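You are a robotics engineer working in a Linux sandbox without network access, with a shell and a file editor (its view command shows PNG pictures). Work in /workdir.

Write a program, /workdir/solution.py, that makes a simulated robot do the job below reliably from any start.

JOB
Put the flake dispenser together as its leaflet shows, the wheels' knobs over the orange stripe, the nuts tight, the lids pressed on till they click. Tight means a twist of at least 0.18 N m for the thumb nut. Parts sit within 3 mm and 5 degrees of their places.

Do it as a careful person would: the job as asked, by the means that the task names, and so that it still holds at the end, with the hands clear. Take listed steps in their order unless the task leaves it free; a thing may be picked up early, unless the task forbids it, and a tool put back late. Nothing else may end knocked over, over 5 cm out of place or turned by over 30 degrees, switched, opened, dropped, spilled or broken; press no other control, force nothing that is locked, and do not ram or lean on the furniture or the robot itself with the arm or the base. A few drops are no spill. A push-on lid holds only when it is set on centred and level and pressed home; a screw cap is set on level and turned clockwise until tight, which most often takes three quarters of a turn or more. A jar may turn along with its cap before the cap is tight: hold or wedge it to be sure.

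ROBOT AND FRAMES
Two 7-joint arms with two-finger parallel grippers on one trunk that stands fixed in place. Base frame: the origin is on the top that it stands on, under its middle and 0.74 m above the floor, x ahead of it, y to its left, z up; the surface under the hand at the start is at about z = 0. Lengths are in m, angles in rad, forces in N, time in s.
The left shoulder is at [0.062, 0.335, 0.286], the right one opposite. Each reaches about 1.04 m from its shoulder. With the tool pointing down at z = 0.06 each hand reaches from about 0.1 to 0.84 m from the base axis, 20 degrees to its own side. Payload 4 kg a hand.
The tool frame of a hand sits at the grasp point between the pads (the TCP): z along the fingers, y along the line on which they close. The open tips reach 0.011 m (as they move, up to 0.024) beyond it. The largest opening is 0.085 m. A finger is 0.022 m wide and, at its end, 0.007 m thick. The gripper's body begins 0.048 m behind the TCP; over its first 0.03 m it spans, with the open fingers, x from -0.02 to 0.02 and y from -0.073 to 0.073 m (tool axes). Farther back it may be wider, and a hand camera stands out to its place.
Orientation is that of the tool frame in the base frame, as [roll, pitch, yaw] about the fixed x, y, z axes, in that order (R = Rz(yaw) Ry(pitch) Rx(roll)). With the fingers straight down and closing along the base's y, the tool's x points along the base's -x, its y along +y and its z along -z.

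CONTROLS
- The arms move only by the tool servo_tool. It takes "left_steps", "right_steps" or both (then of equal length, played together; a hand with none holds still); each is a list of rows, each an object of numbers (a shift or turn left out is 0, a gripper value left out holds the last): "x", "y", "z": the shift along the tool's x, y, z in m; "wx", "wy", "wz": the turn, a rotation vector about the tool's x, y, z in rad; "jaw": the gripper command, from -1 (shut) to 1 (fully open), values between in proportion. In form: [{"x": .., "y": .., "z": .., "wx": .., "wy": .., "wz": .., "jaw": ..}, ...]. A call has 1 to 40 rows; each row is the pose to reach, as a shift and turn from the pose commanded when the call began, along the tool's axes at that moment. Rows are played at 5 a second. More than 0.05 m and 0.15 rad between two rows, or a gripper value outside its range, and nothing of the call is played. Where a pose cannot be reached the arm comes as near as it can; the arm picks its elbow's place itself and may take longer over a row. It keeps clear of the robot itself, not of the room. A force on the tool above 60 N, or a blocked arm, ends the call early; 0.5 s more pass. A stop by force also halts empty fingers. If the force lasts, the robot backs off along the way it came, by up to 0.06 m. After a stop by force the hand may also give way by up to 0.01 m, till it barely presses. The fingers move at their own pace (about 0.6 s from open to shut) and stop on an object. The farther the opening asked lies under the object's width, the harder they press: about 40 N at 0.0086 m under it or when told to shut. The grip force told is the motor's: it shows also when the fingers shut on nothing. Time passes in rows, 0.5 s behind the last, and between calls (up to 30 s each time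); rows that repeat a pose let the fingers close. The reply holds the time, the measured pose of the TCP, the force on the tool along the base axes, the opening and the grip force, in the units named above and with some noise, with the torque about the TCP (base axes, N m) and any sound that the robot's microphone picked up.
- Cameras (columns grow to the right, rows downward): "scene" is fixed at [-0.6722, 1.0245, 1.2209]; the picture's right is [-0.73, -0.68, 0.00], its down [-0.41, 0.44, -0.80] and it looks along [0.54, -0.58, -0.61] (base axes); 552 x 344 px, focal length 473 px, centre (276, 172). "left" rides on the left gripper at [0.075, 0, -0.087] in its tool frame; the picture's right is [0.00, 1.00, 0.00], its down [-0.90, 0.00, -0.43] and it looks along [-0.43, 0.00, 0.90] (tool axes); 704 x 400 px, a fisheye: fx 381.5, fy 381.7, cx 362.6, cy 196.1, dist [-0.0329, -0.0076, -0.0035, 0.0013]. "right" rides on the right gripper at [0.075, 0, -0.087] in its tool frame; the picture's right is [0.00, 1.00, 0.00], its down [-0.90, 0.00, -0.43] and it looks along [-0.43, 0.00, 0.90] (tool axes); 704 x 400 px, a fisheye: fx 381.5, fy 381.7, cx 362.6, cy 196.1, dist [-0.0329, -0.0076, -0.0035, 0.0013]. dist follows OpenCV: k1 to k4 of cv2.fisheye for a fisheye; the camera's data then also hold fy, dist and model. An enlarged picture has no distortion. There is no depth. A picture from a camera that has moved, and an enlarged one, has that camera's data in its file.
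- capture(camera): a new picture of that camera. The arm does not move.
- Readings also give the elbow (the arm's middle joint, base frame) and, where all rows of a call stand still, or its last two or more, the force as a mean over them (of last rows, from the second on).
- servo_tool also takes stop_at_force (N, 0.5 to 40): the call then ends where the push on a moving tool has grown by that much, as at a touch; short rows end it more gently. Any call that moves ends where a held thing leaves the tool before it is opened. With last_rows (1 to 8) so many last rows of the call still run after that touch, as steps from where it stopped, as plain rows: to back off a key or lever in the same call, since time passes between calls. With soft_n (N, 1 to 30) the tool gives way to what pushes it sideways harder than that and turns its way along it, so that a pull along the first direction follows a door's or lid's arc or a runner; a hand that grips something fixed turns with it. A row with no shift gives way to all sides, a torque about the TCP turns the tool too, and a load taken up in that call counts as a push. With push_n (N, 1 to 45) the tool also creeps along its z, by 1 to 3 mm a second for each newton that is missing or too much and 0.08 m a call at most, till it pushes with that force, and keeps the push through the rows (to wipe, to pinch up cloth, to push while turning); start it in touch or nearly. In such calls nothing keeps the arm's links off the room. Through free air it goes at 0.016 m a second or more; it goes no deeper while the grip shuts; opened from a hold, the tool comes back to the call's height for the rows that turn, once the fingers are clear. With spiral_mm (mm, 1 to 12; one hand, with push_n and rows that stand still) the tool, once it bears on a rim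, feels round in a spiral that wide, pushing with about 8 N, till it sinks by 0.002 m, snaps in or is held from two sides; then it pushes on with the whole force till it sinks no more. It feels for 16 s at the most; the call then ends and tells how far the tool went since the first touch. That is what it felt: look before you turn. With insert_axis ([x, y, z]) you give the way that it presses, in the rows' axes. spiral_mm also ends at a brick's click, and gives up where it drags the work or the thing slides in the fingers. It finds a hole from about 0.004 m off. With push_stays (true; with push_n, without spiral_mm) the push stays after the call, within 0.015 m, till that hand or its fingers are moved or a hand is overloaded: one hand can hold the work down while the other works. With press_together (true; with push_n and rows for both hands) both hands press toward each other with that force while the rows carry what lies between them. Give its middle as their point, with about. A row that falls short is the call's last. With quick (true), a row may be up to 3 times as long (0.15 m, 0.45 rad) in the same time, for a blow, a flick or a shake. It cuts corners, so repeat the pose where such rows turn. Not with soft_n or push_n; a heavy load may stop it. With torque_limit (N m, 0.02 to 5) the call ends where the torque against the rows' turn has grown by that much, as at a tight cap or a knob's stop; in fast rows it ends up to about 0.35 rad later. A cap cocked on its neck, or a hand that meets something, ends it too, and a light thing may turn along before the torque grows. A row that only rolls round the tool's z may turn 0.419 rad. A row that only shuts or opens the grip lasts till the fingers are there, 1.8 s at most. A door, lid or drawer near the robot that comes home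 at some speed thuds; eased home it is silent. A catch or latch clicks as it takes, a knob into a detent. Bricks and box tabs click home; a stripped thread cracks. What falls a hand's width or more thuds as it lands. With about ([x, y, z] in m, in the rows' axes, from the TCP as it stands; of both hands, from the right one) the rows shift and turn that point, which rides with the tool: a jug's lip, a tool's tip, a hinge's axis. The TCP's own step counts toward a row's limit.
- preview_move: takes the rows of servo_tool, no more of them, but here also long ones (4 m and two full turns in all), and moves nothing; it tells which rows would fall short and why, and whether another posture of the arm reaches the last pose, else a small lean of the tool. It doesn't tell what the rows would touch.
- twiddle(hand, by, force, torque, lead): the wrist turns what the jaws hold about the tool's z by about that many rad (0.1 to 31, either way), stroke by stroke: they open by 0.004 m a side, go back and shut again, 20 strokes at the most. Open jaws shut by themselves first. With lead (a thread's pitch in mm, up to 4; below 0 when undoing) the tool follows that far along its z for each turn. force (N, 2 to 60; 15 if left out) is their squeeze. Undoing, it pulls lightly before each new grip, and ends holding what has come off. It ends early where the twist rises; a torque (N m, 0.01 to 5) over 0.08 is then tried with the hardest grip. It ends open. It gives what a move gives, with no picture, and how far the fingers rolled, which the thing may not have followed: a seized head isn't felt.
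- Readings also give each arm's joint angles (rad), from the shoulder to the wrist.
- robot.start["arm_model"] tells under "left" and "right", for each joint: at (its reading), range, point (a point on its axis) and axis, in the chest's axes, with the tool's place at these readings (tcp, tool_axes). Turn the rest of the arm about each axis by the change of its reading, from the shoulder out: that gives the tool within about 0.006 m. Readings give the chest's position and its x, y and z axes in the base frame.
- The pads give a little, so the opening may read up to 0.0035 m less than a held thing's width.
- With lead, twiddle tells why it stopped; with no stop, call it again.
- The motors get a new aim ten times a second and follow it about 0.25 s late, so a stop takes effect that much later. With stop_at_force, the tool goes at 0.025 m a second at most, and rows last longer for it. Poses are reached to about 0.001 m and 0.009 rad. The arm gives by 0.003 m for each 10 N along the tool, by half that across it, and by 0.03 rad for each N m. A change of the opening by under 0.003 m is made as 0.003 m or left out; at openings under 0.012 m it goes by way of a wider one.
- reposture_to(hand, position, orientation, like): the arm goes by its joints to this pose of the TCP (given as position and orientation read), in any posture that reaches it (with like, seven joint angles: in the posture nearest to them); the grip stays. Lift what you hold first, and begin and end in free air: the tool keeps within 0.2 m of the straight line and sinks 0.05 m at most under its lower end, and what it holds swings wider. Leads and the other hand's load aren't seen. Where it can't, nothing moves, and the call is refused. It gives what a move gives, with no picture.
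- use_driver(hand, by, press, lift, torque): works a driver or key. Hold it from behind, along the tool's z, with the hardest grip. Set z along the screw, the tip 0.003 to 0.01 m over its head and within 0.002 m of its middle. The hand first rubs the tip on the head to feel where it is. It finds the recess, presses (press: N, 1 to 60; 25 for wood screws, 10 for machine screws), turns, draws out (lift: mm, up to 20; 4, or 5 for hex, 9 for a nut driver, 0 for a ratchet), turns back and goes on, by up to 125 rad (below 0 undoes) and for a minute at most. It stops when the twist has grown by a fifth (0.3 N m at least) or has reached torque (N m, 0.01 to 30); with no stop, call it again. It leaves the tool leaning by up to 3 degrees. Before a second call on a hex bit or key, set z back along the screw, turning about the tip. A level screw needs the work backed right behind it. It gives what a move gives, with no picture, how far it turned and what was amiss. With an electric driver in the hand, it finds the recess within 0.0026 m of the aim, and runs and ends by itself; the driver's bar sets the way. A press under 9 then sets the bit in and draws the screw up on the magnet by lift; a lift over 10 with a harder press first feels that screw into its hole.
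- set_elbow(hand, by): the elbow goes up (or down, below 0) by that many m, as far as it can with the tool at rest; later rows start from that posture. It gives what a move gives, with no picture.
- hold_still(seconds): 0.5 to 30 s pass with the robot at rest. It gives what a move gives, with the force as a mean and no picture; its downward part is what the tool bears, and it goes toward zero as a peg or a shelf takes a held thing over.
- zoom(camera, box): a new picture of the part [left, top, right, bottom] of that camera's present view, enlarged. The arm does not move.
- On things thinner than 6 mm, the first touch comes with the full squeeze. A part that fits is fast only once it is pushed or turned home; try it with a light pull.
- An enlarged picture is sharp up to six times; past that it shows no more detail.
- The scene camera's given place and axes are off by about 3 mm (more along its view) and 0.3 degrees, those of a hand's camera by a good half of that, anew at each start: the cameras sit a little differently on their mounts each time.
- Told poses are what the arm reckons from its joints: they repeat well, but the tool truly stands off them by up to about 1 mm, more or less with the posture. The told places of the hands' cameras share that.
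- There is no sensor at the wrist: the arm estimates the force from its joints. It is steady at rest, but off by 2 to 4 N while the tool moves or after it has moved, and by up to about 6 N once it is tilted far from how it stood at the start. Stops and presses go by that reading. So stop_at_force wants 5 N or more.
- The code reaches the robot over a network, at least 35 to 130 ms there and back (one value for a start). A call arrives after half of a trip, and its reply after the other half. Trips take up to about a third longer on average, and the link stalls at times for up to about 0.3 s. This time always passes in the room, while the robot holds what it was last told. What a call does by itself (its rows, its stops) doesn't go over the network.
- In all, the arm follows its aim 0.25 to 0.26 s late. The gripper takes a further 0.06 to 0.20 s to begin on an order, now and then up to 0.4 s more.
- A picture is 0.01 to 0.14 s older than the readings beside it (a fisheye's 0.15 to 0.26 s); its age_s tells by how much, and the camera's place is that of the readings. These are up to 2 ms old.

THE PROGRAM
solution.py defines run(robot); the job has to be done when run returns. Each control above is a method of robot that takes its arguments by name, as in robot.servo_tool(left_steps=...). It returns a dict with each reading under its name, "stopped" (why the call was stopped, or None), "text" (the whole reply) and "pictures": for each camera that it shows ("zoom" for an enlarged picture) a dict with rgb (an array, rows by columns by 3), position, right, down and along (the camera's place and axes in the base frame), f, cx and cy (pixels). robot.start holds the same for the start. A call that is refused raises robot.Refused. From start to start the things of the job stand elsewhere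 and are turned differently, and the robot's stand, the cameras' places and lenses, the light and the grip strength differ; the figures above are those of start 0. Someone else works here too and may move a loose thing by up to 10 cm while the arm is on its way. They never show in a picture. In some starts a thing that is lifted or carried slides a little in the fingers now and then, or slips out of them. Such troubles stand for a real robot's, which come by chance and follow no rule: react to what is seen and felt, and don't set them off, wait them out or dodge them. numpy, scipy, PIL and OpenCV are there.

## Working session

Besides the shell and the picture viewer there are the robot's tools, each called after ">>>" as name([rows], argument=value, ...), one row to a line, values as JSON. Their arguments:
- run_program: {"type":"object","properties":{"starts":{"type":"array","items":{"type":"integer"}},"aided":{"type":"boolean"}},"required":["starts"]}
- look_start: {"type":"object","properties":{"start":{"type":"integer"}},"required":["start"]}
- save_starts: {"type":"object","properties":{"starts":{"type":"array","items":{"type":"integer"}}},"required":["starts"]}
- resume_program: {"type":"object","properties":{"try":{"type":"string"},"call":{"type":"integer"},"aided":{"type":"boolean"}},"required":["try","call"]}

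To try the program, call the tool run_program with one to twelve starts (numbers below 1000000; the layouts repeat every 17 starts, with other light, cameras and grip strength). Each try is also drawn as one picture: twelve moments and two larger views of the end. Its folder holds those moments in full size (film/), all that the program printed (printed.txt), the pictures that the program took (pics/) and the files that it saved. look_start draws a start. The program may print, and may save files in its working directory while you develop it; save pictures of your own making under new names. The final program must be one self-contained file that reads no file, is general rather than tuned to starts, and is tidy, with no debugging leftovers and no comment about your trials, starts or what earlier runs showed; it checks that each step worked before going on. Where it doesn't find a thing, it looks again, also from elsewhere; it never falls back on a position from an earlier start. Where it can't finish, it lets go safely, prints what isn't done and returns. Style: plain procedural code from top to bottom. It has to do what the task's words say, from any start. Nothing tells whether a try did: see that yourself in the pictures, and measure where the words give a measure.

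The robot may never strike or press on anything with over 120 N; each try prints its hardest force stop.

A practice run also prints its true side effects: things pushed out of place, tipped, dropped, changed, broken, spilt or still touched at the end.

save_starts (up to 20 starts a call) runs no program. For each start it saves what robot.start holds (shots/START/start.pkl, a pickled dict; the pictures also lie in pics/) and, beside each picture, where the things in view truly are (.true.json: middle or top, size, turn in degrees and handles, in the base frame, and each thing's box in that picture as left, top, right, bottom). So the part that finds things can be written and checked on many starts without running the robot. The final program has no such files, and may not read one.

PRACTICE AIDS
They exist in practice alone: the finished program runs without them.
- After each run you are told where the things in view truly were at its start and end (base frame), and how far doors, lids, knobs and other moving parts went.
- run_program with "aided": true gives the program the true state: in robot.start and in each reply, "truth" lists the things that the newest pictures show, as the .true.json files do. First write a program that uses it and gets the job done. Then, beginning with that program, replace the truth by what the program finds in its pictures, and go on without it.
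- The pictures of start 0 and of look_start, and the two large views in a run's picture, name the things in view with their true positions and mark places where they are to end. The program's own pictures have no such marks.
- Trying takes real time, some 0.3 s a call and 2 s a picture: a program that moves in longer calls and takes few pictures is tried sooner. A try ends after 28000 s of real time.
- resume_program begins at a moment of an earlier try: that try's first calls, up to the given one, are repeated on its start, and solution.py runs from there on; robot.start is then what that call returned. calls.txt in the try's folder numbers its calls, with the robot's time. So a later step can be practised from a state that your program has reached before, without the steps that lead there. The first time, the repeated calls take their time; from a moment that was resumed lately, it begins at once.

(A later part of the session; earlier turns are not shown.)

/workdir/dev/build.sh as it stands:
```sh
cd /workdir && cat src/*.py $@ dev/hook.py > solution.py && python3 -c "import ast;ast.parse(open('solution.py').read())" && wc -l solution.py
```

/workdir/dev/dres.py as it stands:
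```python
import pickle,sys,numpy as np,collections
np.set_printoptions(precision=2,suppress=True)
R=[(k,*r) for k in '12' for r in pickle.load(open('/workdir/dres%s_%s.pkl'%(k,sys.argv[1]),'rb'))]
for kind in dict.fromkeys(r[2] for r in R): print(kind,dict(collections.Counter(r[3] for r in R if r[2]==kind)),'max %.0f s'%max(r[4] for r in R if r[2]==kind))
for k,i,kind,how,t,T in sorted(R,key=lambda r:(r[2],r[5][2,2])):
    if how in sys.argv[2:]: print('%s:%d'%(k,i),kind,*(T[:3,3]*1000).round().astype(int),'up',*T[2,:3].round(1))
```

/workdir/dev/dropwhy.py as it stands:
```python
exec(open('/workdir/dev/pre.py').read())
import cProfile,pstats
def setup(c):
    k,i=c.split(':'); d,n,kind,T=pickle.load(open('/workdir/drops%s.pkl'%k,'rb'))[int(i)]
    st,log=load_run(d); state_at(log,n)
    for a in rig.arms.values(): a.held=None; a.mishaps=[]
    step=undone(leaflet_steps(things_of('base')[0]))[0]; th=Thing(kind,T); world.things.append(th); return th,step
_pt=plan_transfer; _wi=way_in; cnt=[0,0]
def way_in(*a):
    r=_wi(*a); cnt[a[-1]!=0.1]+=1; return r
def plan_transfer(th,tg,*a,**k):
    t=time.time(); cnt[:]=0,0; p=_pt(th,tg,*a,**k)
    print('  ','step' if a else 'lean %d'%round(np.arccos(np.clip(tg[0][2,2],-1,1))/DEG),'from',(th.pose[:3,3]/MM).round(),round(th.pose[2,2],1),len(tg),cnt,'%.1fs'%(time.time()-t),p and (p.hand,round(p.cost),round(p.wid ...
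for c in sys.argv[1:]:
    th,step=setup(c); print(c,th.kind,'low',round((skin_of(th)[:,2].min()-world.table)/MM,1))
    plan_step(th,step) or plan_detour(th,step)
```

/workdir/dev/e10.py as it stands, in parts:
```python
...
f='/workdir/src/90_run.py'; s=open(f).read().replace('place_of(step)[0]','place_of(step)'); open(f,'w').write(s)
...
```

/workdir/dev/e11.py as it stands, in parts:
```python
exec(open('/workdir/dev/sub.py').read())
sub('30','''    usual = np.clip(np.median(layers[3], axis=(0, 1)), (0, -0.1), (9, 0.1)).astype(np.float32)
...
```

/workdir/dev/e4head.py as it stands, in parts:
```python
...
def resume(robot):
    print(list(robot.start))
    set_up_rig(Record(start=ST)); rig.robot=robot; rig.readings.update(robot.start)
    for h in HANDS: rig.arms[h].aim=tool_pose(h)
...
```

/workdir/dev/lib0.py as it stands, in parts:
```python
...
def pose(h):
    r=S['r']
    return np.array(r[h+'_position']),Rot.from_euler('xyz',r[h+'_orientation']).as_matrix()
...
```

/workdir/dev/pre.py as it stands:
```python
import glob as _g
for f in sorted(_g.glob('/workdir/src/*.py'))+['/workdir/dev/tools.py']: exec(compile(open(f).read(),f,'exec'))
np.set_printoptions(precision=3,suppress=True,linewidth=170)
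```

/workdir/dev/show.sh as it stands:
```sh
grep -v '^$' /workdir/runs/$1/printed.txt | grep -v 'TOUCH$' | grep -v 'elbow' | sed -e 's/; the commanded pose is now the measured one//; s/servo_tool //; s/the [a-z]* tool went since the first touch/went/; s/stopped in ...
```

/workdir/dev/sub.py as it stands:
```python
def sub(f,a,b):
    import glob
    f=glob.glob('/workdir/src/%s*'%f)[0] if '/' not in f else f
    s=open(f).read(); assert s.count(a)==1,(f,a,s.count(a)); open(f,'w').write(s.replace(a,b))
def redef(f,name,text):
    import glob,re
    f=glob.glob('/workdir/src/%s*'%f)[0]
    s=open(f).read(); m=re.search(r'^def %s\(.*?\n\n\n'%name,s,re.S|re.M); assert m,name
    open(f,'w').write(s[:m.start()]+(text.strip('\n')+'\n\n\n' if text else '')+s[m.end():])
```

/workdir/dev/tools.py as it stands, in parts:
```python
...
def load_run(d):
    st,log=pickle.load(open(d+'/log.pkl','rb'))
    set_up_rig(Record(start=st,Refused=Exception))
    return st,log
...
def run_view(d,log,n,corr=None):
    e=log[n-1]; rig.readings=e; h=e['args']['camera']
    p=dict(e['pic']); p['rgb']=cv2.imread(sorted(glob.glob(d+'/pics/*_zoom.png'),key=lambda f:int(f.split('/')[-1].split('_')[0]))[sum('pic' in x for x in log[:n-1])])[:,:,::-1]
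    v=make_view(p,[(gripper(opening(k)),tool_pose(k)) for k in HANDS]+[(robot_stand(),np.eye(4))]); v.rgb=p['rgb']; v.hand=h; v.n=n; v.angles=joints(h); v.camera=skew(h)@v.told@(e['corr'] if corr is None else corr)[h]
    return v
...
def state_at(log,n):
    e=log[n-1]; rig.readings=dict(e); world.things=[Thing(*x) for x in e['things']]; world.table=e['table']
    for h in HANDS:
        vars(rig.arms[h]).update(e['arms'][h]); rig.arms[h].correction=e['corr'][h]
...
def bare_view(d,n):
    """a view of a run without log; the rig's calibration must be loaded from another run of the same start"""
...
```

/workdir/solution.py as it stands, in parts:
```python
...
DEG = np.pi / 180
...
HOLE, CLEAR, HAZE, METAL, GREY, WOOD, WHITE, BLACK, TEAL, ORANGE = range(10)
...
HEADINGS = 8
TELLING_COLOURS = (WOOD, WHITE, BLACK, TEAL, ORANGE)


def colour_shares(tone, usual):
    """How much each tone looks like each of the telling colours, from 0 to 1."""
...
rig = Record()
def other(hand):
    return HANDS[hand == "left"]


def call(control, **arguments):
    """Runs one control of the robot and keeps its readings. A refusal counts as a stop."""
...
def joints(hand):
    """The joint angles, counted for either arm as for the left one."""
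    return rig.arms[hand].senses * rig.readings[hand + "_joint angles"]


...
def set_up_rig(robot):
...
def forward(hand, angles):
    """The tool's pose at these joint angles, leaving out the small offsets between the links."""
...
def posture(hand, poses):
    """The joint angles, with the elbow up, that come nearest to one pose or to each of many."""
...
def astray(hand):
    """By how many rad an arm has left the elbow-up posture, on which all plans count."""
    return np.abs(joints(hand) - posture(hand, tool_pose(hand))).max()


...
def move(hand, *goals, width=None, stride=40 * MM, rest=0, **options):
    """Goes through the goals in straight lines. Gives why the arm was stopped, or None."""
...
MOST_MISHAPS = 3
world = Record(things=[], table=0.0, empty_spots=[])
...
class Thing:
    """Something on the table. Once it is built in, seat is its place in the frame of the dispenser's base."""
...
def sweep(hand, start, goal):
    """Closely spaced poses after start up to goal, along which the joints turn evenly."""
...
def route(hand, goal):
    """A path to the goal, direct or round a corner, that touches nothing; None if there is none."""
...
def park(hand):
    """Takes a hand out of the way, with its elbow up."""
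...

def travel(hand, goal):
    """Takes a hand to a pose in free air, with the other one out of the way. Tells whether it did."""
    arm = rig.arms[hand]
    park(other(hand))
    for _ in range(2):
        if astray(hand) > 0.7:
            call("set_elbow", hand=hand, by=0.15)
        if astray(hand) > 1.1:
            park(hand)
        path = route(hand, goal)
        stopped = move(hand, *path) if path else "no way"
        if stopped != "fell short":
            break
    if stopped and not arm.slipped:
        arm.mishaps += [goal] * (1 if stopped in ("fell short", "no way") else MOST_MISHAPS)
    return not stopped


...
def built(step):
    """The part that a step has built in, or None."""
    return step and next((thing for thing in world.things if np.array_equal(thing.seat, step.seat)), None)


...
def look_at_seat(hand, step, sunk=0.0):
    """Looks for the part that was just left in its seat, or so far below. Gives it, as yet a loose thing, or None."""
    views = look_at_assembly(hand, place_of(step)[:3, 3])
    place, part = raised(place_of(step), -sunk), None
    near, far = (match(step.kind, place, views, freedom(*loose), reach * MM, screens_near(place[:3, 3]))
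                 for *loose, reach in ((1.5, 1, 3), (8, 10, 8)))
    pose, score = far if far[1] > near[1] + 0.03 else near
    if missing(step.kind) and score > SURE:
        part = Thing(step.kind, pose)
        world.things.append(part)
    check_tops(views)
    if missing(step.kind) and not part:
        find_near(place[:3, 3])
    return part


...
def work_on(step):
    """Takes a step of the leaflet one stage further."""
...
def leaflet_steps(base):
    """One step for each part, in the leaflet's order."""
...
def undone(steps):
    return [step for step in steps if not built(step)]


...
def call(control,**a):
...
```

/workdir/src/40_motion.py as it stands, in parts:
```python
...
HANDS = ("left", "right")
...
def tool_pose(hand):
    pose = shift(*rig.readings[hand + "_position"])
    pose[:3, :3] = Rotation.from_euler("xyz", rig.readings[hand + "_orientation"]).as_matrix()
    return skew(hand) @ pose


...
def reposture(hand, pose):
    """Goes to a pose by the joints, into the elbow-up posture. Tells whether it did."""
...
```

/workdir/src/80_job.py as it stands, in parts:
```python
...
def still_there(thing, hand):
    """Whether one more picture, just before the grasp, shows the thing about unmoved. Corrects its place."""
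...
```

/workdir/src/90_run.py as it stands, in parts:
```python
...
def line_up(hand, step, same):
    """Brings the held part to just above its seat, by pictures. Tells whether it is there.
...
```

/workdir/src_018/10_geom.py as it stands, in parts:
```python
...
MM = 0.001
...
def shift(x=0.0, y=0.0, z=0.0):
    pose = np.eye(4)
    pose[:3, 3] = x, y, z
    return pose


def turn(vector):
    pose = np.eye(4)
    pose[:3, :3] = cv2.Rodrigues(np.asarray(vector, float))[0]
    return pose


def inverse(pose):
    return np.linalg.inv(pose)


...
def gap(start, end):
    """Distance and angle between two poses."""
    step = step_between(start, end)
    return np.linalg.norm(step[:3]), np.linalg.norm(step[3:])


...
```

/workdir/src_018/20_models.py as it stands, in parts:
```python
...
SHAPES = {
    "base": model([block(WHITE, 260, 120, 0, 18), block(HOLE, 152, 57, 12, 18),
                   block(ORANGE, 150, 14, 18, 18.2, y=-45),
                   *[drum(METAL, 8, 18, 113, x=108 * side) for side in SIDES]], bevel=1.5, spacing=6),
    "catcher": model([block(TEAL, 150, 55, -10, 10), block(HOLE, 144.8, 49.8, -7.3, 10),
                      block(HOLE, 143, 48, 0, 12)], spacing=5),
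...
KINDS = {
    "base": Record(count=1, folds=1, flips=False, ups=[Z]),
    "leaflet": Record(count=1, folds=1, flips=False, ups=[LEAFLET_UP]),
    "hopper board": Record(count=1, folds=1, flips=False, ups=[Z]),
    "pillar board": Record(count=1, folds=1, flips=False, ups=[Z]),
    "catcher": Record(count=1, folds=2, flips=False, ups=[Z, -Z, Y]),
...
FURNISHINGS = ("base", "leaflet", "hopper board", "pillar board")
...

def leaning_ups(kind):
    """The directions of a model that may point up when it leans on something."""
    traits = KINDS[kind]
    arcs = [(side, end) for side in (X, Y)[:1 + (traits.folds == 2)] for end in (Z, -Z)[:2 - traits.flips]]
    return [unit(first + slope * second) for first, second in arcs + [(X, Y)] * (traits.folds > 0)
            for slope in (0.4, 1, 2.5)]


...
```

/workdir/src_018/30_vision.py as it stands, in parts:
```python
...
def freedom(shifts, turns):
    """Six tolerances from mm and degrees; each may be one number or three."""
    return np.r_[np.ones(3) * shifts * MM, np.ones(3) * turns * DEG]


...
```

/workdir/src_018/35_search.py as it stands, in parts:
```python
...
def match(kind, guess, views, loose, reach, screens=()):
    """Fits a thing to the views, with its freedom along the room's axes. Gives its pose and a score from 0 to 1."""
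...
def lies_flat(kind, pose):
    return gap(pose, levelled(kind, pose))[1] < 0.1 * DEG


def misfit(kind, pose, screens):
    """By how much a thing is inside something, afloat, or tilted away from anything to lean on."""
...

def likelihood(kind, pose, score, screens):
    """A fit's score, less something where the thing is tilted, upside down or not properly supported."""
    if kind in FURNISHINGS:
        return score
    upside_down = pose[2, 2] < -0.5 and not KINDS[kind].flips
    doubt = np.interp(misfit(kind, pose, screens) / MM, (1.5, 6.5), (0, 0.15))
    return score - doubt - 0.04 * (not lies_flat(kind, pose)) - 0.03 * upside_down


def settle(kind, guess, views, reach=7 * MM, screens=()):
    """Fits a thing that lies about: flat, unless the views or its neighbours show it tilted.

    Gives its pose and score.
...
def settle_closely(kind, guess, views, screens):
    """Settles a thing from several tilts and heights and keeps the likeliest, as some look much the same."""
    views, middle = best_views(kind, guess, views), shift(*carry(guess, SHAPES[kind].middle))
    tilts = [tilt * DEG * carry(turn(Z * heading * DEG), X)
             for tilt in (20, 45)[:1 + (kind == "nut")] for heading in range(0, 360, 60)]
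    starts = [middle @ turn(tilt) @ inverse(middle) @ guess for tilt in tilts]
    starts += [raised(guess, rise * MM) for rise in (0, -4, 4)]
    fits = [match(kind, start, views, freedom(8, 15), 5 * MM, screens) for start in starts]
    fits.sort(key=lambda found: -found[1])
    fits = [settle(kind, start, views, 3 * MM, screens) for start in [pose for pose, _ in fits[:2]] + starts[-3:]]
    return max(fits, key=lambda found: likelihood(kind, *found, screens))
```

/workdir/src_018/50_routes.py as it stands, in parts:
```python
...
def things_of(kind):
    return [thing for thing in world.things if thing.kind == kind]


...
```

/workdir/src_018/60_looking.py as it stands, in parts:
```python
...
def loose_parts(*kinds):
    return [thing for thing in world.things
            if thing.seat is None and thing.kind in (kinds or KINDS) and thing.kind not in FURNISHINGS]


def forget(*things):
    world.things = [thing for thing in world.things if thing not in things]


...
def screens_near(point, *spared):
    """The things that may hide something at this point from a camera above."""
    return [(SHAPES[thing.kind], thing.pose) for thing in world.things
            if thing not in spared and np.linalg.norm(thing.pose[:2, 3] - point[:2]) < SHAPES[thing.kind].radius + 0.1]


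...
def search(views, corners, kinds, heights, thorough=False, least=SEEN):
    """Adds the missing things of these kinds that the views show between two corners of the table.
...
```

```bash
cd /workdir && cat > /tmp/t7.py <<'EOF'
exec(open('/workdir/dev/pre.py').read())
def both(th,vs):
    sc=screens_near(th.pose[:3,3],th); f=[settle('nut',th.pose@turn(Y*k*np.pi),vs,3*MM,sc) for k in (0,1)]
    return 'z%.1f '%th.pose[2,2]+'/'.join('%.2f(%.2f)'%(s,likelihood('nut',p,s,sc)) for p,s in f)
if sys.argv[1]=='x':
  for s,(a,b) in (207,(319,325)),(235,(372,377)),(235,(436,441)):
    st,log=load_run('runs/019_start%d'%s); state_at(log,len(log)); forget(things_of('nut')[0])
    vs=[v for v in (bare_view('runs/018_start%d'%s,n) for n in range(a-2,b+1)) if v]
    c=vs[1].camera; p=c[:3,3]-c[:3,2]*c[2,3]/c[2,2]; p=np.mean([v.camera[:3,3] for v in vs],0)
    search(vs,(p[:2]-.12,p[:2]+.12),['nut'],(-MM,24*MM),thorough=True)
    print(s,len(vs),[(t.pose[:3,3],both(t,vs)) for t in loose_parts('nut')])
  sys.exit()
for d in sys.argv[1:]:
  st,log=load_run(d); out=[]
  for n,e in enumerate(log,1):
    if n+1<len(log) and any(log[n]['arms'][h]['held']=='nut' and not e['arms'][h]['held'] for h in HANDS):
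        h=[h for h in HANDS if log[n]['arms'][h]['held']][0]
        ns=[m for m in range(1,n) if 'pic' in log[m-1]][-4:-1]
        state_at(log,n); th=min(loose_parts('nut'),key=lambda t:gap(t.pose,tool_pose(h))[0]); out.append(both(th,[run_view(d,log,m) for m in ns]))
  print(d[-3:],' | '.join(out))
EOF
export OMP_NUM_THREADS=1; python3 /tmp/t7.py runs/019_start* > /tmp/o1.txt & python3 /tmp/t7.py runs/017_start*; wait; cat /tmp/o1.txt; python3 /tmp/t7.py x
```

```text
205 z1.0 0.85(0.85)/0.67(0.55) | z1.0 0.88(0.88)/0.74(0.62) | z0.0 0.84(0.84)/0.63(0.63)
206 z1.0 0.86(0.86)/0.70(0.59) | z1.0 0.86(0.86)/0.70(0.57)
210 z1.0 0.84(0.84)/0.69(0.57) | z1.0 0.78(0.78)/0.65(0.52)
213 z1.0 0.87(0.87)/0.69(0.57) | z1.0 0.80(0.80)/0.63(0.53)
215 z1.0 0.88(0.88)/0.73(0.61) | z1.0 0.80(0.76)/0.67(0.60)
217 z1.0 0.79(0.79)/0.62(0.51) | z1.0 0.89(0.89)/0.70(0.59)
219 z1.0 0.88(0.88)/0.74(0.61) | z1.0 0.82(0.82)/0.67(0.56)
233 z1.0 0.85(0.85)/0.68(0.60) | z1.0 0.82(0.82)/0.65(0.55)
207 z1.0 0.88(0.88)/0.69(0.59) | z1.0 0.86(0.86)/0.67(0.61)
221 z1.0 0.86(0.86)/0.67(0.55) | z1.0 0.85(0.85)/0.67(0.63)
229 z1.0 0.81(0.81)/0.68(0.57) | z1.0 0.86(0.86)/0.67(0.62)
235 z1.0 0.88(0.88)/0.70(0.59) | z1.0 0.65(0.61)/0.50(0.42)
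237 z1.0 0.84(0.84)/0.71(0.61) | z1.0 0.79(0.79)/0.67(0.54)
240 z1.0 0.83(0.83)/0.65(0.56) | z1.0 0.84(0.84)/0.65(0.52)
241 z1.0 0.86(0.86)/0.71(0.59) | z1.0 0.81(0.81)/0.68(0.64)
242 z1.0 0.84(0.84)/0.69(0.64) | z1.0 0.83(0.83)/0.69(0.56)
207 3 [(array([0.086, 0.076, 0.004]), 'z-1.0 0.78(0.75)/0.80(0.71)')]
235 3 [(array([0.282, 0.197, 0.013]), 'z-1.0 0.79(0.76)/0.81(0.75)')]
235 3 [(array([0.282, 0.197, 0.013]), 'z-1.0 0.80(0.77)/0.81(0.76)')]
```

```bash
cd /workdir && cat > /tmp/e8.py <<'EOF'
exec(open('/workdir/dev/sub.py').read())
sub('20','''def leaning_ups(kind):''','''def lookalikes(kind):
    """The turns after which a part looks much the same, but is not: end over end, and a chute's slots crosswise."""
    middle = shift(*SHAPES[kind].middle)
    return [middle @ turn(Y * np.pi * flip) @ turn(Z * np.pi / 2 * quarter) @ inverse(middle)
            for flip in range(2 - KINDS[kind].flips) for quarter in range(1 + (kind == "chute"))][1:]


def leaning_ups(kind):''')
redef('35','likelihood','''def likelihood(kind, pose, score, screens):
    """A fit's score, less something where the thing is tilted, upside down or not properly supported.

    An upturned nut gains instead, since the faint edges of its boss lower its score.
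    """
    if kind in FURNISHINGS:
        return score
    if pose[2, 2] < -0.5 and not KINDS[kind].flips:
        score += 0.05 if kind == "nut" else -0.03
    doubt = np.interp(misfit(kind, pose, screens) / MM, (1.5, 6.5), (0, 0.15))
    return score - doubt - 0.04 * (not lies_flat(kind, pose))
''')
sub('35','''    fits = [settle(kind, start, views, 3 * MM, screens) for start in [pose for pose, _ in fits[:2]] + starts[-3:]]
    return max(''','''    fits = [settle(kind, start, views, 3 * MM, screens) for start in [pose for pose, _ in fits[:2]] + starts[-3:]]
    pose, _ = max(fits, key=lambda found: likelihood(kind, *found, screens))
    fits += [settle(kind, pose @ change, views, 5 * MM, screens) for change in lookalikes(kind)]
    return max(''')
sub('35','''from several tilts and heights and keeps''','''from several tilts, heights and sides and keeps''')
EOF
python3 /tmp/e8.py; cat > /tmp/t8.py <<'EOF'
exec(open('/workdir/dev/pre.py').read())
import collections; M=collections.defaultdict(list); S=collections.defaultdict(list)
for d in sys.argv[1:]:
  st,log=load_run(d)
  for n,e in enumerate(log[:-1],1):
    hs=[h for h in HANDS if log[n]['arms'][h]['held'] and not e['arms'][h]['held']]
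    if hs and lookalikes(log[n]['arms'][hs[0]]['held']):
        h=hs[0]; k=log[n]['arms'][h]['held']; ns=[m for m in range(1,n) if 'pic' in log[m-1]][-4:-1]
        state_at(log,n); th=min(loose_parts(k),key=lambda t:gap(t.pose,tool_pose(h))[0]); vs=[run_view(d,log,m) for m in ns]; sc=screens_near(th.pose[:3,3],th)
        L=[likelihood(k,*settle(k,th.pose@c,vs,r*MM,sc),sc) for c,r in [(np.eye(4),3)]+[(c,5) for c in lookalikes(k)]]
        M[k].append((round(float(L[0]-max(L[1:])),2),d[-3:]+':%d'%n))
    new=[x for x in log[n]['things'] if x[2] is not None and not any(np.array_equal(x[2],y[2]) for y in e['things'])]
    if new and lookalikes(new[0][0]):
        k,p,_=new[0]; ns=[m for m in range(1,n+1) if 'pic' in log[m-1]][-3:]; state_at(log,n); vs=[run_view(d,log,m) for m in ns]; sc=screens_near(p[:3,3])
        L=[match(k,p@c,vs,freedom(1.5,1),3*MM,sc)[1] for c in [np.eye(4)]+lookalikes(k)]
        S[k].append((round(float(L[0]-max(L[1:])),2),d[-3:]+':%d'%n))
for k in M: print(k,len(M[k]),sorted(M[k])[:3],'seat',sorted(S[k])[:2])
EOF
export OMP_NUM_THREADS=1 OPENBLAS_NUM_THREADS=1; python3 /tmp/t8.py runs/019_start* runs/016_start21[168] > /tmp/o1.txt & python3 /tmp/t8.py runs/017_start* runs/016_start{204,212,220}; wait; cat /tmp/o1.txt;  python3 /tmp/t7.py x
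```

```text
catcher 15 [(0.04, '213:79'), (0.05, '205:77'), (0.06, '210:151')] seat [(-0.05, '219:172'), (-0.01, '233:127')]
nut 23 [(0.07, '215:308'), (0.14, '204:314'), (0.14, '212:273')] seat [(0.09, '205:354'), (0.11, '215:288')]
chute 29 [(0.05, '219:462'), (0.05, '220:327'), (0.05, '220:361')] seat [(0.04, '210:468'), (0.05, '204:385')]
wheel 26 [(0.35, '213:410'), (0.39, '204:436'), (0.39, '205:515')] seat [(0.28, '215:501'), (0.29, '205:469')]
hopper 25 [(0.2, '210:669'), (0.21, '219:651'), (0.23, '213:517')] seat [(0.16, '204:534'), (0.17, '204:567')]
lid 22 [(0.19, '205:620'), (0.19, '205:668'), (0.19, '219:721')] seat [(0.13, '205:693'), (0.14, '205:644')]
catcher 12 [(0.03, '211:72'), (0.05, '235:73'), (0.06, '221:74')] seat [(-0.01, '237:100'), (0.0, '221:98')]
nut 22 [(0.09, '241:272'), (0.1, '235:289'), (0.11, '218:321')] seat [(0.12, '229:326'), (0.12, '237:252')]
chute 27 [(-0.09, '221:389'), (0.05, '237:380'), (0.06, '216:777')] seat [(-0.07, '221:409'), (0.05, '216:796')]
wheel 33 [(0.35, '229:501'), (0.37, '207:477'), (0.38, '229:471')] seat [(0.31, '241:419'), (0.32, '229:590')]
hopper 22 [(0.2, '216:956'), (0.22, '235:523'), (0.26, '218:560')] seat [(0.16, '240:497'), (0.17, '216:1000')]
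lid 18 [(0.21, '218:617'), (0.22, '211:539'), (0.22, '235:577')] seat [(0.15, '235:601'), (0.15, '242:642')]
207 3 [(array([0.086, 0.076, 0.004]), 'z-1.0 0.78(0.83)/0.80(0.71)')]
235 3 [(array([0.282, 0.197, 0.013]), 'z-1.0 0.79(0.84)/0.81(0.75)')]
235 3 [(array([0.282, 0.197, 0.013]), 'z-1.0 0.80(0.85)/0.81(0.76)')]
```

```bash
cd /workdir && cat > /tmp/e9.py <<'EOF'
exec(open('/workdir/dev/sub.py').read())
redef('35','likelihood','''def likelihood(kind, pose, score, screens):
    """A fit's score, amended where the thing is tilted, upside down or not properly supported."""
    if kind in FURNISHINGS:
        return score
    if pose[2, 2] < -0.5 and not KINDS[kind].flips:
        score += UPTURNED.get(kind, -0.03)
    doubt = np.interp(misfit(kind, pose, screens) / MM, (1.5, 6.5), (0, 0.15))
    return score - doubt - 0.04 * (not lies_flat(kind, pose))
''')
sub('35','''TELLING_COLOURS = (WOOD, WHITE, BLACK, TEAL, ORANGE)
''','''TELLING_COLOURS = (WOOD, WHITE, BLACK, TEAL, ORANGE)
# Added to the score of an upturned part, as a nut then shows more faint edges and the catcher fewer.
UPTURNED = {"nut": 0.05, "catcher": -0.1}
''')
sub('90','''    near, far = (match(step.kind, place, views, freedom(*loose), reach * MM, screens_near(place[:3, 3]))
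                 for *loose, reach in ((1.5, 1, 3), (8, 10, 8)))
    pose, score = far if far[1] > near[1] + 0.03 else near
''','''    guesses = [(place, 1.5, 1, 3), (place, 8, 10, 8), (place @ turn(Z * 90 * DEG), 1.5, 1, 3)]
    right, *others = (match(step.kind, guess, views, freedom(*loose), reach * MM, screens_near(place[:3, 3]))
                      for guess, *loose, reach in guesses[:2 + (step.kind == "chute")])
    amiss = max(others, key=lambda found: found[1])
    pose, score = amiss if amiss[1] > right[1] + 0.03 else right
''')
redef('50','travel','''def travel(hand, goal):
    """Takes a hand to a pose in free air, with the other one out of the way. Tells whether it did."""
    arm, stopped, hitches = rig.arms[hand], None, ("fell short", "no way")
    park(other(hand))
    for _ in range(2):
        if astray(hand) > 0.7:
            call("set_elbow", hand=hand, by=0.15)
        if astray(hand) > 1.1 or stopped == "no way":
            park(hand)
        path = route(hand, goal)
        stopped = move(hand, *path) if path else "no way"
        if stopped not in hitches:
            break
    if stopped and not arm.slipped:
        arm.mishaps += [goal] * (1 if stopped in hitches else MOST_MISHAPS)
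    return not stopped
''')
EOF
python3 /tmp/e9.py; grep -c 'travel.*False' runs/01[679]_*/printed.txt | grep -v ':0'; grep -h 'refused\|REFUSED' runs/01[3679]_*/printed.txt | cut -c1-260 | head; grep -c 'reposture.*False' runs/01[679]_*/printed.txt | grep -v ':0'
cat src/*.py > solution.py; python3 - <<'EOF' >> solution.py
import pickle,numpy as np
st,log=pickle.load(open('/workdir/runs/019_start237/log.pkl','rb'))
pics={h:{k:(v.tolist() if hasattr(v,'tolist') else v) for k,v in st['pictures'][h].items() if k!='rgb'} for h in ('left','right')}
S={k:v for k,v in st.items() if k not in('pictures','text')}; S['pictures']=pics
print('from numpy import array\nS=',repr(S))
print('''
def run(robot):
    set_up_rig(Record(start=S)); rig.robot=robot; rig.readings.update(robot.start); h='left'; arm=rig.arms[h]; arm.aim=tool_pose(h)
    def rp(pose):
        try: rig.readings.update(robot.reposture_to(hand=h,position=pose[:3,3].tolist(),orientation=Rotation.from_matrix(pose[:3,:3]).as_euler("xyz").tolist(),like=(arm.senses*posture(h,pose)).tolist())); print('ok',joints(h).round(2)); arm.aim=tool_pose(h)
        except robot.Refused as e: print('refused',e,joints(h).round(2))
    rp(arm.parking)
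    print(move(h, *sweep(h, arm.aim, forward(h, [-0.45 * arm.side, -0.1, 0, 2.2, 0, 0.3, 0]))))
    rp(arm.parking)
''')
EOF
```

```text
runs/016_start216/printed.txt:2
runs/017_start205/printed.txt:1
runs/017_start210/printed.txt:1
runs/017_start219/printed.txt:3
runs/019_start221/printed.txt:2
runs/019_start237/printed.txt:4
 144  454     !! refused reposture_to it found no way there; nothing moved
 147  460     !! refused reposture_to it found no way there; nothing moved
 149  465     !! refused reposture_to it found no way there; nothing moved
 151  469     !! refused reposture_to it found no way there; nothing moved
 158  484     !! refused reposture_to it found no way there; nothing moved
 160  489     !! refused reposture_to it found no way there; nothing moved
 170  502     !! refused reposture_to it found no way there; nothing moved
 173  539     !! refused reposture_to it found no way there; nothing moved
 175  544     !! refused reposture_to it found no way there; nothing moved
 177  549     !! refused reposture_to it found no way there; nothing moved
```

>>> resume_program(try="019_start237", call=469)

```text
start 237: the program ran to its end; ended at 1481 s after 3 calls; force stops 0; side effects: dispenser wheel0 is still touched; picture: runs/020_start237/film.png
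truly, at the start (base frame, m): dispenser base middle [0.338, 0.096, 0.055], turned 172.0 degrees; crumb catcher middle [0.397, 0.314, 0.016], turned -97.0 degrees; bridge plate middle [0.487, 0.303, 0.024], turned -97.0 degrees; pillar middle [0.306, 0.203, 0.041], turned 141.0 degrees; chute middle [0.357, -0.229, 0.043], turned -96.0 degrees; paddle wheel middle [0.269, -0.24, 0.024], turned -96.0 degrees; hopper middle [0.447, -0.238, 0.056], turned -96.0 degrees; pillar middle [0.302, 0.248, 0.041], turned 86.0 degrees; chute middle [0.309, -0.532, 0.024], turned -15.0 degrees; paddle wheel middle [0.254, -0.379, 0.024], turned -96.0 degrees; hopper middle [0.428, -0.417, 0.056], turned -96.0 degrees; thumb nut middle [0.33, 0.34, 0.014], turned -147.0 degrees; hopper lid middle [0.348, -0.319, 0.023], turned -96.0 degrees; thumb nut middle [0.402, 0.437, 0.014], turned -124.0 degrees; hopper lid middle [0.437, -0.328, 0.023], turned -96.0 degrees; hopper board middle [0.348, -0.319, 0.012], turned -96.0 degrees
truly, at the end (base frame, m): dispenser base middle [0.34, 0.099, 0.055], turned 170.0 degrees; crumb catcher middle [0.341, 0.098, 0.02], turned 170.0 degrees; bridge plate middle [0.34, 0.098, 0.09], turned 170.0 degrees; pillar middle [0.234, 0.118, 0.051], turned 133.0 degrees; chute middle [0.296, 0.106, 0.111], turned -10.0 degrees; paddle wheel middle [0.25, 0.54, 0.268], turned 90.0 degrees; hopper middle [0.447, -0.238, 0.056], turned -96.0 degrees; pillar middle [0.446, 0.08, 0.051], turned 59.0 degrees; chute middle [0.385, 0.09, 0.111], turned 170.0 degrees; paddle wheel middle [0.254, -0.379, 0.024], turned -96.0 degrees; hopper middle [0.428, -0.418, 0.056], turned -96.0 degrees; thumb nut middle [0.447, 0.08, 0.102], turned 140.0 degrees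; hopper lid middle [0.348, -0.319, 0.023], turned -96.0 degrees; thumb nut middle [0.234, 0.118, 0.102], turned 151.0 degrees; hopper lid middle [0.437, -0.328, 0.023], turned -96.0 degrees; hopper board middle [0.348, -0.319, 0.012], turned -96.0 degrees
refused it found no way there; nothing moved [-2.4   0.44 -1.9   1.99  0.43  1.32  0.37]
None
ok [-0.96 -0.09  0.    2.01 -0.    1.22  0.96]
```

```bash
cd /workdir && cat > dev/resume.py <<'EOF'
# python3 dev/resume.py 019_start207 nut : builds solution.py that does the last step of that kind, from a resumed try of the same start
import pickle,sys,numpy as np,subprocess
np.set_printoptions(precision=9,suppress=True)
st,log=pickle.load(open('/workdir/runs/%s/log.pkl'%sys.argv[1],'rb'))
pics={h:{k:(v.tolist() if hasattr(v,'tolist') else v) for k,v in st['pictures'][h].items() if k!='rgb'} for h in ('left','right')}
S={k:v for k,v in st.items() if k not in('pictures','text')}; S['pictures']=pics
e=log[int(sys.argv[2])-1] if sys.argv[2].isdigit() else [e for e in log if any(a['held']==sys.argv[2] for a in e['arms'].values())][-1]
open('/tmp/res.py','w').write('from numpy import array\nS=%r\nE=%r\n'%(S,{k:e[k] for k in('things','table','corr','arms')})+'''
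def run(robot):
    for h in HANDS: S['pictures'][h]['rgb']=np.zeros((400,704,3))
    set_up_rig(Record(start=S)); rig.robot=robot; rig.readings.update(robot.start); robot.start.update(arm_model=S['arm_model'],pictures=S['pictures'])
    for k in S:
        if k.endswith(('position','orientation')): robot.start[k]=S[k]
    world.things=[Thing(*x) for x in E['things']]; world.table=E['table']
    for h,a in rig.arms.items(): a.correction=E['corr'][h]; a.zeros=E['arms'][h]['zeros']; a.aim=tool_pose(h)
    step=undone(leaflet_steps(things_of('base')[0]))[0]
    while not built(step) and step.tries<6:
        step.tries+=1; work_on(step)
    print('BUILT' if built(step) else 'FAILED')
''')
subprocess.run('sh /workdir/dev/build.sh /tmp/res.py',shell=True)
EOF
python3 dev/resume.py 019_start207 nut
```

```text
2208 solution.py
```

>>> resume_program(try="018_start207", call=325)

```text
start 207: the program ran to its end; ended at 1685 s after 210 calls; force stops 0; side effects: none; picture: runs/021_start207/film.png
truly, at the start (base frame, m): dispenser base middle [0.291, 0.006, 0.053], turned 60.0 degrees; crumb catcher middle [0.387, 0.254, 0.014], turned 107.0 degrees; bridge plate middle [0.486, 0.288, 0.022], turned -93.0 degrees; pillar middle [0.359, 0.378, 0.039], turned -170.0 degrees; chute middle [0.356, -0.245, 0.041], turned -93.0 degrees; paddle wheel middle [0.268, -0.26, 0.022], turned -93.0 degrees; hopper middle [0.446, -0.251, 0.054], turned -93.0 degrees; pillar middle [0.306, 0.203, 0.039], turned -93.0 degrees; chute middle [0.345, -0.425, 0.041], turned -93.0 degrees; paddle wheel middle [0.267, -0.34, 0.022], turned -156.0 degrees; hopper middle [0.435, -0.43, 0.054], turned -93.0 degrees; thumb nut middle [0.313, 0.331, 0.012],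 turned -93.0 degrees; hopper lid middle [0.351, -0.335, 0.021], turned -93.0 degrees; thumb nut middle [0.431, 0.399, 0.012], turned -62.0 degrees; hopper lid middle [0.44, -0.34, 0.021], turned -93.0 degrees; dispenser leaflet middle [0.634, -0.043, 0.129], turned -94.0 degrees
truly, at the end (base frame, m): dispenser base middle [0.29, 0.006, 0.053], turned 60.0 degrees; crumb catcher middle [0.29, 0.005, 0.018], turned 59.0 degrees; bridge plate middle [0.29, 0.006, 0.088], turned -120.0 degrees; pillar middle [0.345, 0.099, 0.049], turned 127.0 degrees; chute middle [0.356, -0.245, 0.041], turned -93.0 degrees; paddle wheel middle [0.268, -0.26, 0.022], turned -93.0 degrees; hopper middle [0.446, -0.251, 0.054], turned -93.0 degrees; pillar middle [0.235, -0.087, 0.049], turned -129.0 degrees; chute middle [0.345, -0.425, 0.041], turned -93.0 degrees; paddle wheel middle [0.267, -0.34, 0.022], turned -156.0 degrees; hopper middle [0.435, -0.43, 0.054], turned -93.0 degrees; thumb nut middle [0.235, -0.087, 0.1], turned 128.0 degrees; hopper lid middle [0.351, -0.335, 0.021], turned -93.0 degrees; thumb nut middle [0.345, 0.099, 0.1], turned -130.0 degrees; hopper lid middle [0.44, -0.34, 0.021], turned -93.0 degrees; hopper board middle [0.351, -0.335, 0.01], turned -93.0 degrees
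```

```bash
cd /workdir && cat > dev/tr.sh <<'EOF'
sh /workdir/dev/show.sh $1 200 | awk -v a=${2:-0} -v b=${3:-99999} '$1+0>=a && $1+0<=b' | grep -v 'track_assembly.*True\|twiddle\|find_near\|holding\|reposture.*True\|still_there.*True\|line_up.*True\|fasten' | sed -e 's/  */ /g; s/\[ /[/g; s/ -> None//; s/\( \.\)\{1,\}//g' | cut -c1-120
EOF
sh dev/tr.sh 021_start207;  python3 dev/resume.py 019_start229 lid
```

```text
 58 1091 search [nut@[84 74 6]] cpu26
 58 1091 find_anywhere cpu30
 67 1143 inspect nut@[84 74 6] right -> True [0.1 -0.1 -2.3 0. 0. -24.8] tilt 180 
 75 1168 pick nut@[84 74 3] plan(right c22 t30/30 w28/48) -> True w 27.7 
 78 1175 measure_hold right [-0.3 0.1 -0.1 0. -0.2 -0. ] sc 0.79/0.80 
 80 1178 lower right [0.2 -0. -1. -0.2 0. -0.3] 
 82 1182 put_down right -> True 
 93 1220 inspect nut@[380 -120 4] left -> True [1.4 -0.5 1.2 0.2 0.1 69.6] tilt 180 
 102 1247 pick nut@[382 -121 5] plan(left c23 t60/30 w28/48) -> True w 27.1 
 106 1260 measure_hold left [0.3 -0.2 0.5 0. 0.4 -0. ] sc 0.78/0.83 
 108 1264 lower left [-0.4 -0.3 -0.4 -0.2 -0. 0.2] 
 110 1267 put_down left -> True 
 122 1302 inspect nut@[180 160 10] right -> True [-0.9 -0.7 0.5 -179.8 -0.8 -0.1] tilt 90 
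 131 1328 pick nut@[179 159 11] plan(right c24 t30/60 w28/36) -> True w 27.1 
 135 1340 measure_hold right [0.1 -0.2 0. 0. 0.2 0. ] sc 0.88/0.88 
 137 1344 lower right [-0.2 0.5 -0.6 0.3 -0.1 0.1] 
 139 1346 put_down right -> True 
 145 1359 inspect nut@[540 -360 4] right -> True [0.9 -0.1 0.9 -0.3 0. 40.3] tilt 0 
 153 1381 give_up nut@[541 -359 5] 
 161 1396 search [nut@[571 -443 4]] cpu17
 161 1396 pick nut@[541 -360 5] plan(right c5 t0/0 w28/48) -> False w 48.5 cpu19
 168 1431 inspect nut@[571 -443 4] right -> True [0. -0.2 0.5 0. -0. -172.3] tilt 0 
 175 1446 pick nut@[571 -443 5] plan(right c5 t0/0 w28/48) -> True w 27.7 
 180 1454 measure_hold right [-0.2 0.3 -0. -0.1 -0.2 -0. ] sc 0.84/0.86 
 182 1456 measure_hold right [0.2 -0.3 0. 0.1 -0. 0. ] sc 0.88/0.89 
 184 1460 lower right [-0.2 0.3 -0.8 0. -0.3 0.3] 
 185 1460 measure_hold right [,[.,.],[.,.],[.,.],[.,.]] [-0.1 0.3 -0. -0. -0.2 -0. ] sc 0.86/0.87 
 185 1460 sink right nut-108 -> True [-0.1 0.1 -0.8 -0.1 -0.2 0.3] 
 193 1476 look_at_seat right nut-108 -> nut@[236 -87 108] [-0.3 0.2 -0.1 0.2 0.2 -0. ] sc 0.94/0.94 
 210 1685 look_at_seat right nut-108 0.0075 -> nut@[235 -87 100] [-0.3 0.2 -0.5 0.4 -0.2 -0. ] sc 0.90/0.90 
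 210 1685 tighten nut@[236 -87 108] nut-108 -> True 
BUILT
real 584 s, in calls 500 s, cpu 86, sim 1685.2
2232 solution.py
```

>>> resume_program(try="018_start229", call=671)

```text
start 229: the program ran to its end; ended at 2625 s after 333 calls; force stops 0; side effects: none; picture: runs/022_start229/film.png
truly, at the start (base frame, m): dispenser base middle [0.281, -0.021, 0.054], turned 178.0 degrees; crumb catcher middle [0.319, 0.278, 0.015], turned -77.0 degrees; bridge plate middle [0.428, 0.263, 0.023], turned -87.0 degrees; pillar middle [0.364, 0.42, 0.032], turned -18.0 degrees; chute middle [0.302, -0.264, 0.042], turned -93.0 degrees; paddle wheel middle [0.214, -0.278, 0.022], turned -93.0 degrees; hopper middle [0.392, -0.269, 0.055], turned -93.0 degrees; pillar middle [0.259, 0.158, 0.04], turned -87.0 degrees; chute middle [0.291, -0.443, 0.042], turned -93.0 degrees; paddle wheel middle [0.205, -0.418, 0.022], turned -93.0 degrees; hopper middle [0.199, -0.499, 0.048], turned -144.0 degrees; thumb nut middle [0.334, 0.139, 0.013], turned -69.0 degrees; hopper lid middle [0.297, -0.353, 0.022], turned -93.0 degrees; thumb nut middle [0.255, 0.22, 0.013], turned -87.0 degrees; hopper lid middle [0.386, -0.359, 0.022], turned -93.0 degrees; dispenser leaflet middle [0.586, -0.098, 0.129], turned -94.0 degrees
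truly, at the end (base frame, m): dispenser base middle [0.281, -0.021, 0.054], turned 178.0 degrees; crumb catcher middle [0.282, -0.022, 0.019], turned 178.0 degrees; bridge plate middle [0.281, -0.021, 0.088], turned -2.0 degrees; pillar middle [0.173, -0.018, 0.049], turned -98.0 degrees; chute middle [0.327, -0.023, 0.109], turned -2.0 degrees; paddle wheel middle [0.237, -0.012, 0.114], turned 178.0 degrees; hopper middle [0.237, -0.019, 0.182], turned -2.0 degrees; pillar middle [0.39, -0.025, 0.049], turned -114.0 degrees; chute middle [0.237, -0.019, 0.109], turned -2.0 degrees; paddle wheel middle [0.327, -0.016, 0.114], turned 178.0 degrees; hopper middle [0.327, -0.023, 0.182], turned -2.0 degrees; thumb nut middle [0.173, -0.018, 0.1], turned -123.0 degrees; hopper lid middle [0.207, -0.404, 0.027], turned 63.0 degrees; thumb nut middle [0.389, -0.024, 0.1], turned -122.0 degrees; hopper lid middle [0.237, -0.019, 0.237], turned -2.0 degrees; hopper board middle [0.296, -0.353, 0.011], turned -93.0 degrees
```

```bash
cd /workdir; ls runs | tail -3; sh dev/tr.sh 022_start229 | head -50
```

```text
020_start237
021_start207
022_start229
 56 2029 search [lid@[207 -405 28]] cpu17
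 56 2029 find_anywhere cpu19
 111 2162 search [] 
 111 2162 find_anywhere 
 165 2276 search [] 
 165 2276 find_anywhere 
 221 2393 search [] 
 221 2393 find_anywhere 
 277 2510 search [] 
 277 2510 find_anywhere 
 333 2625 search [] 
 333 2625 find_anywhere 
FAILED
real 443 s, in calls 415 s, cpu 32, sim 2625.3
```

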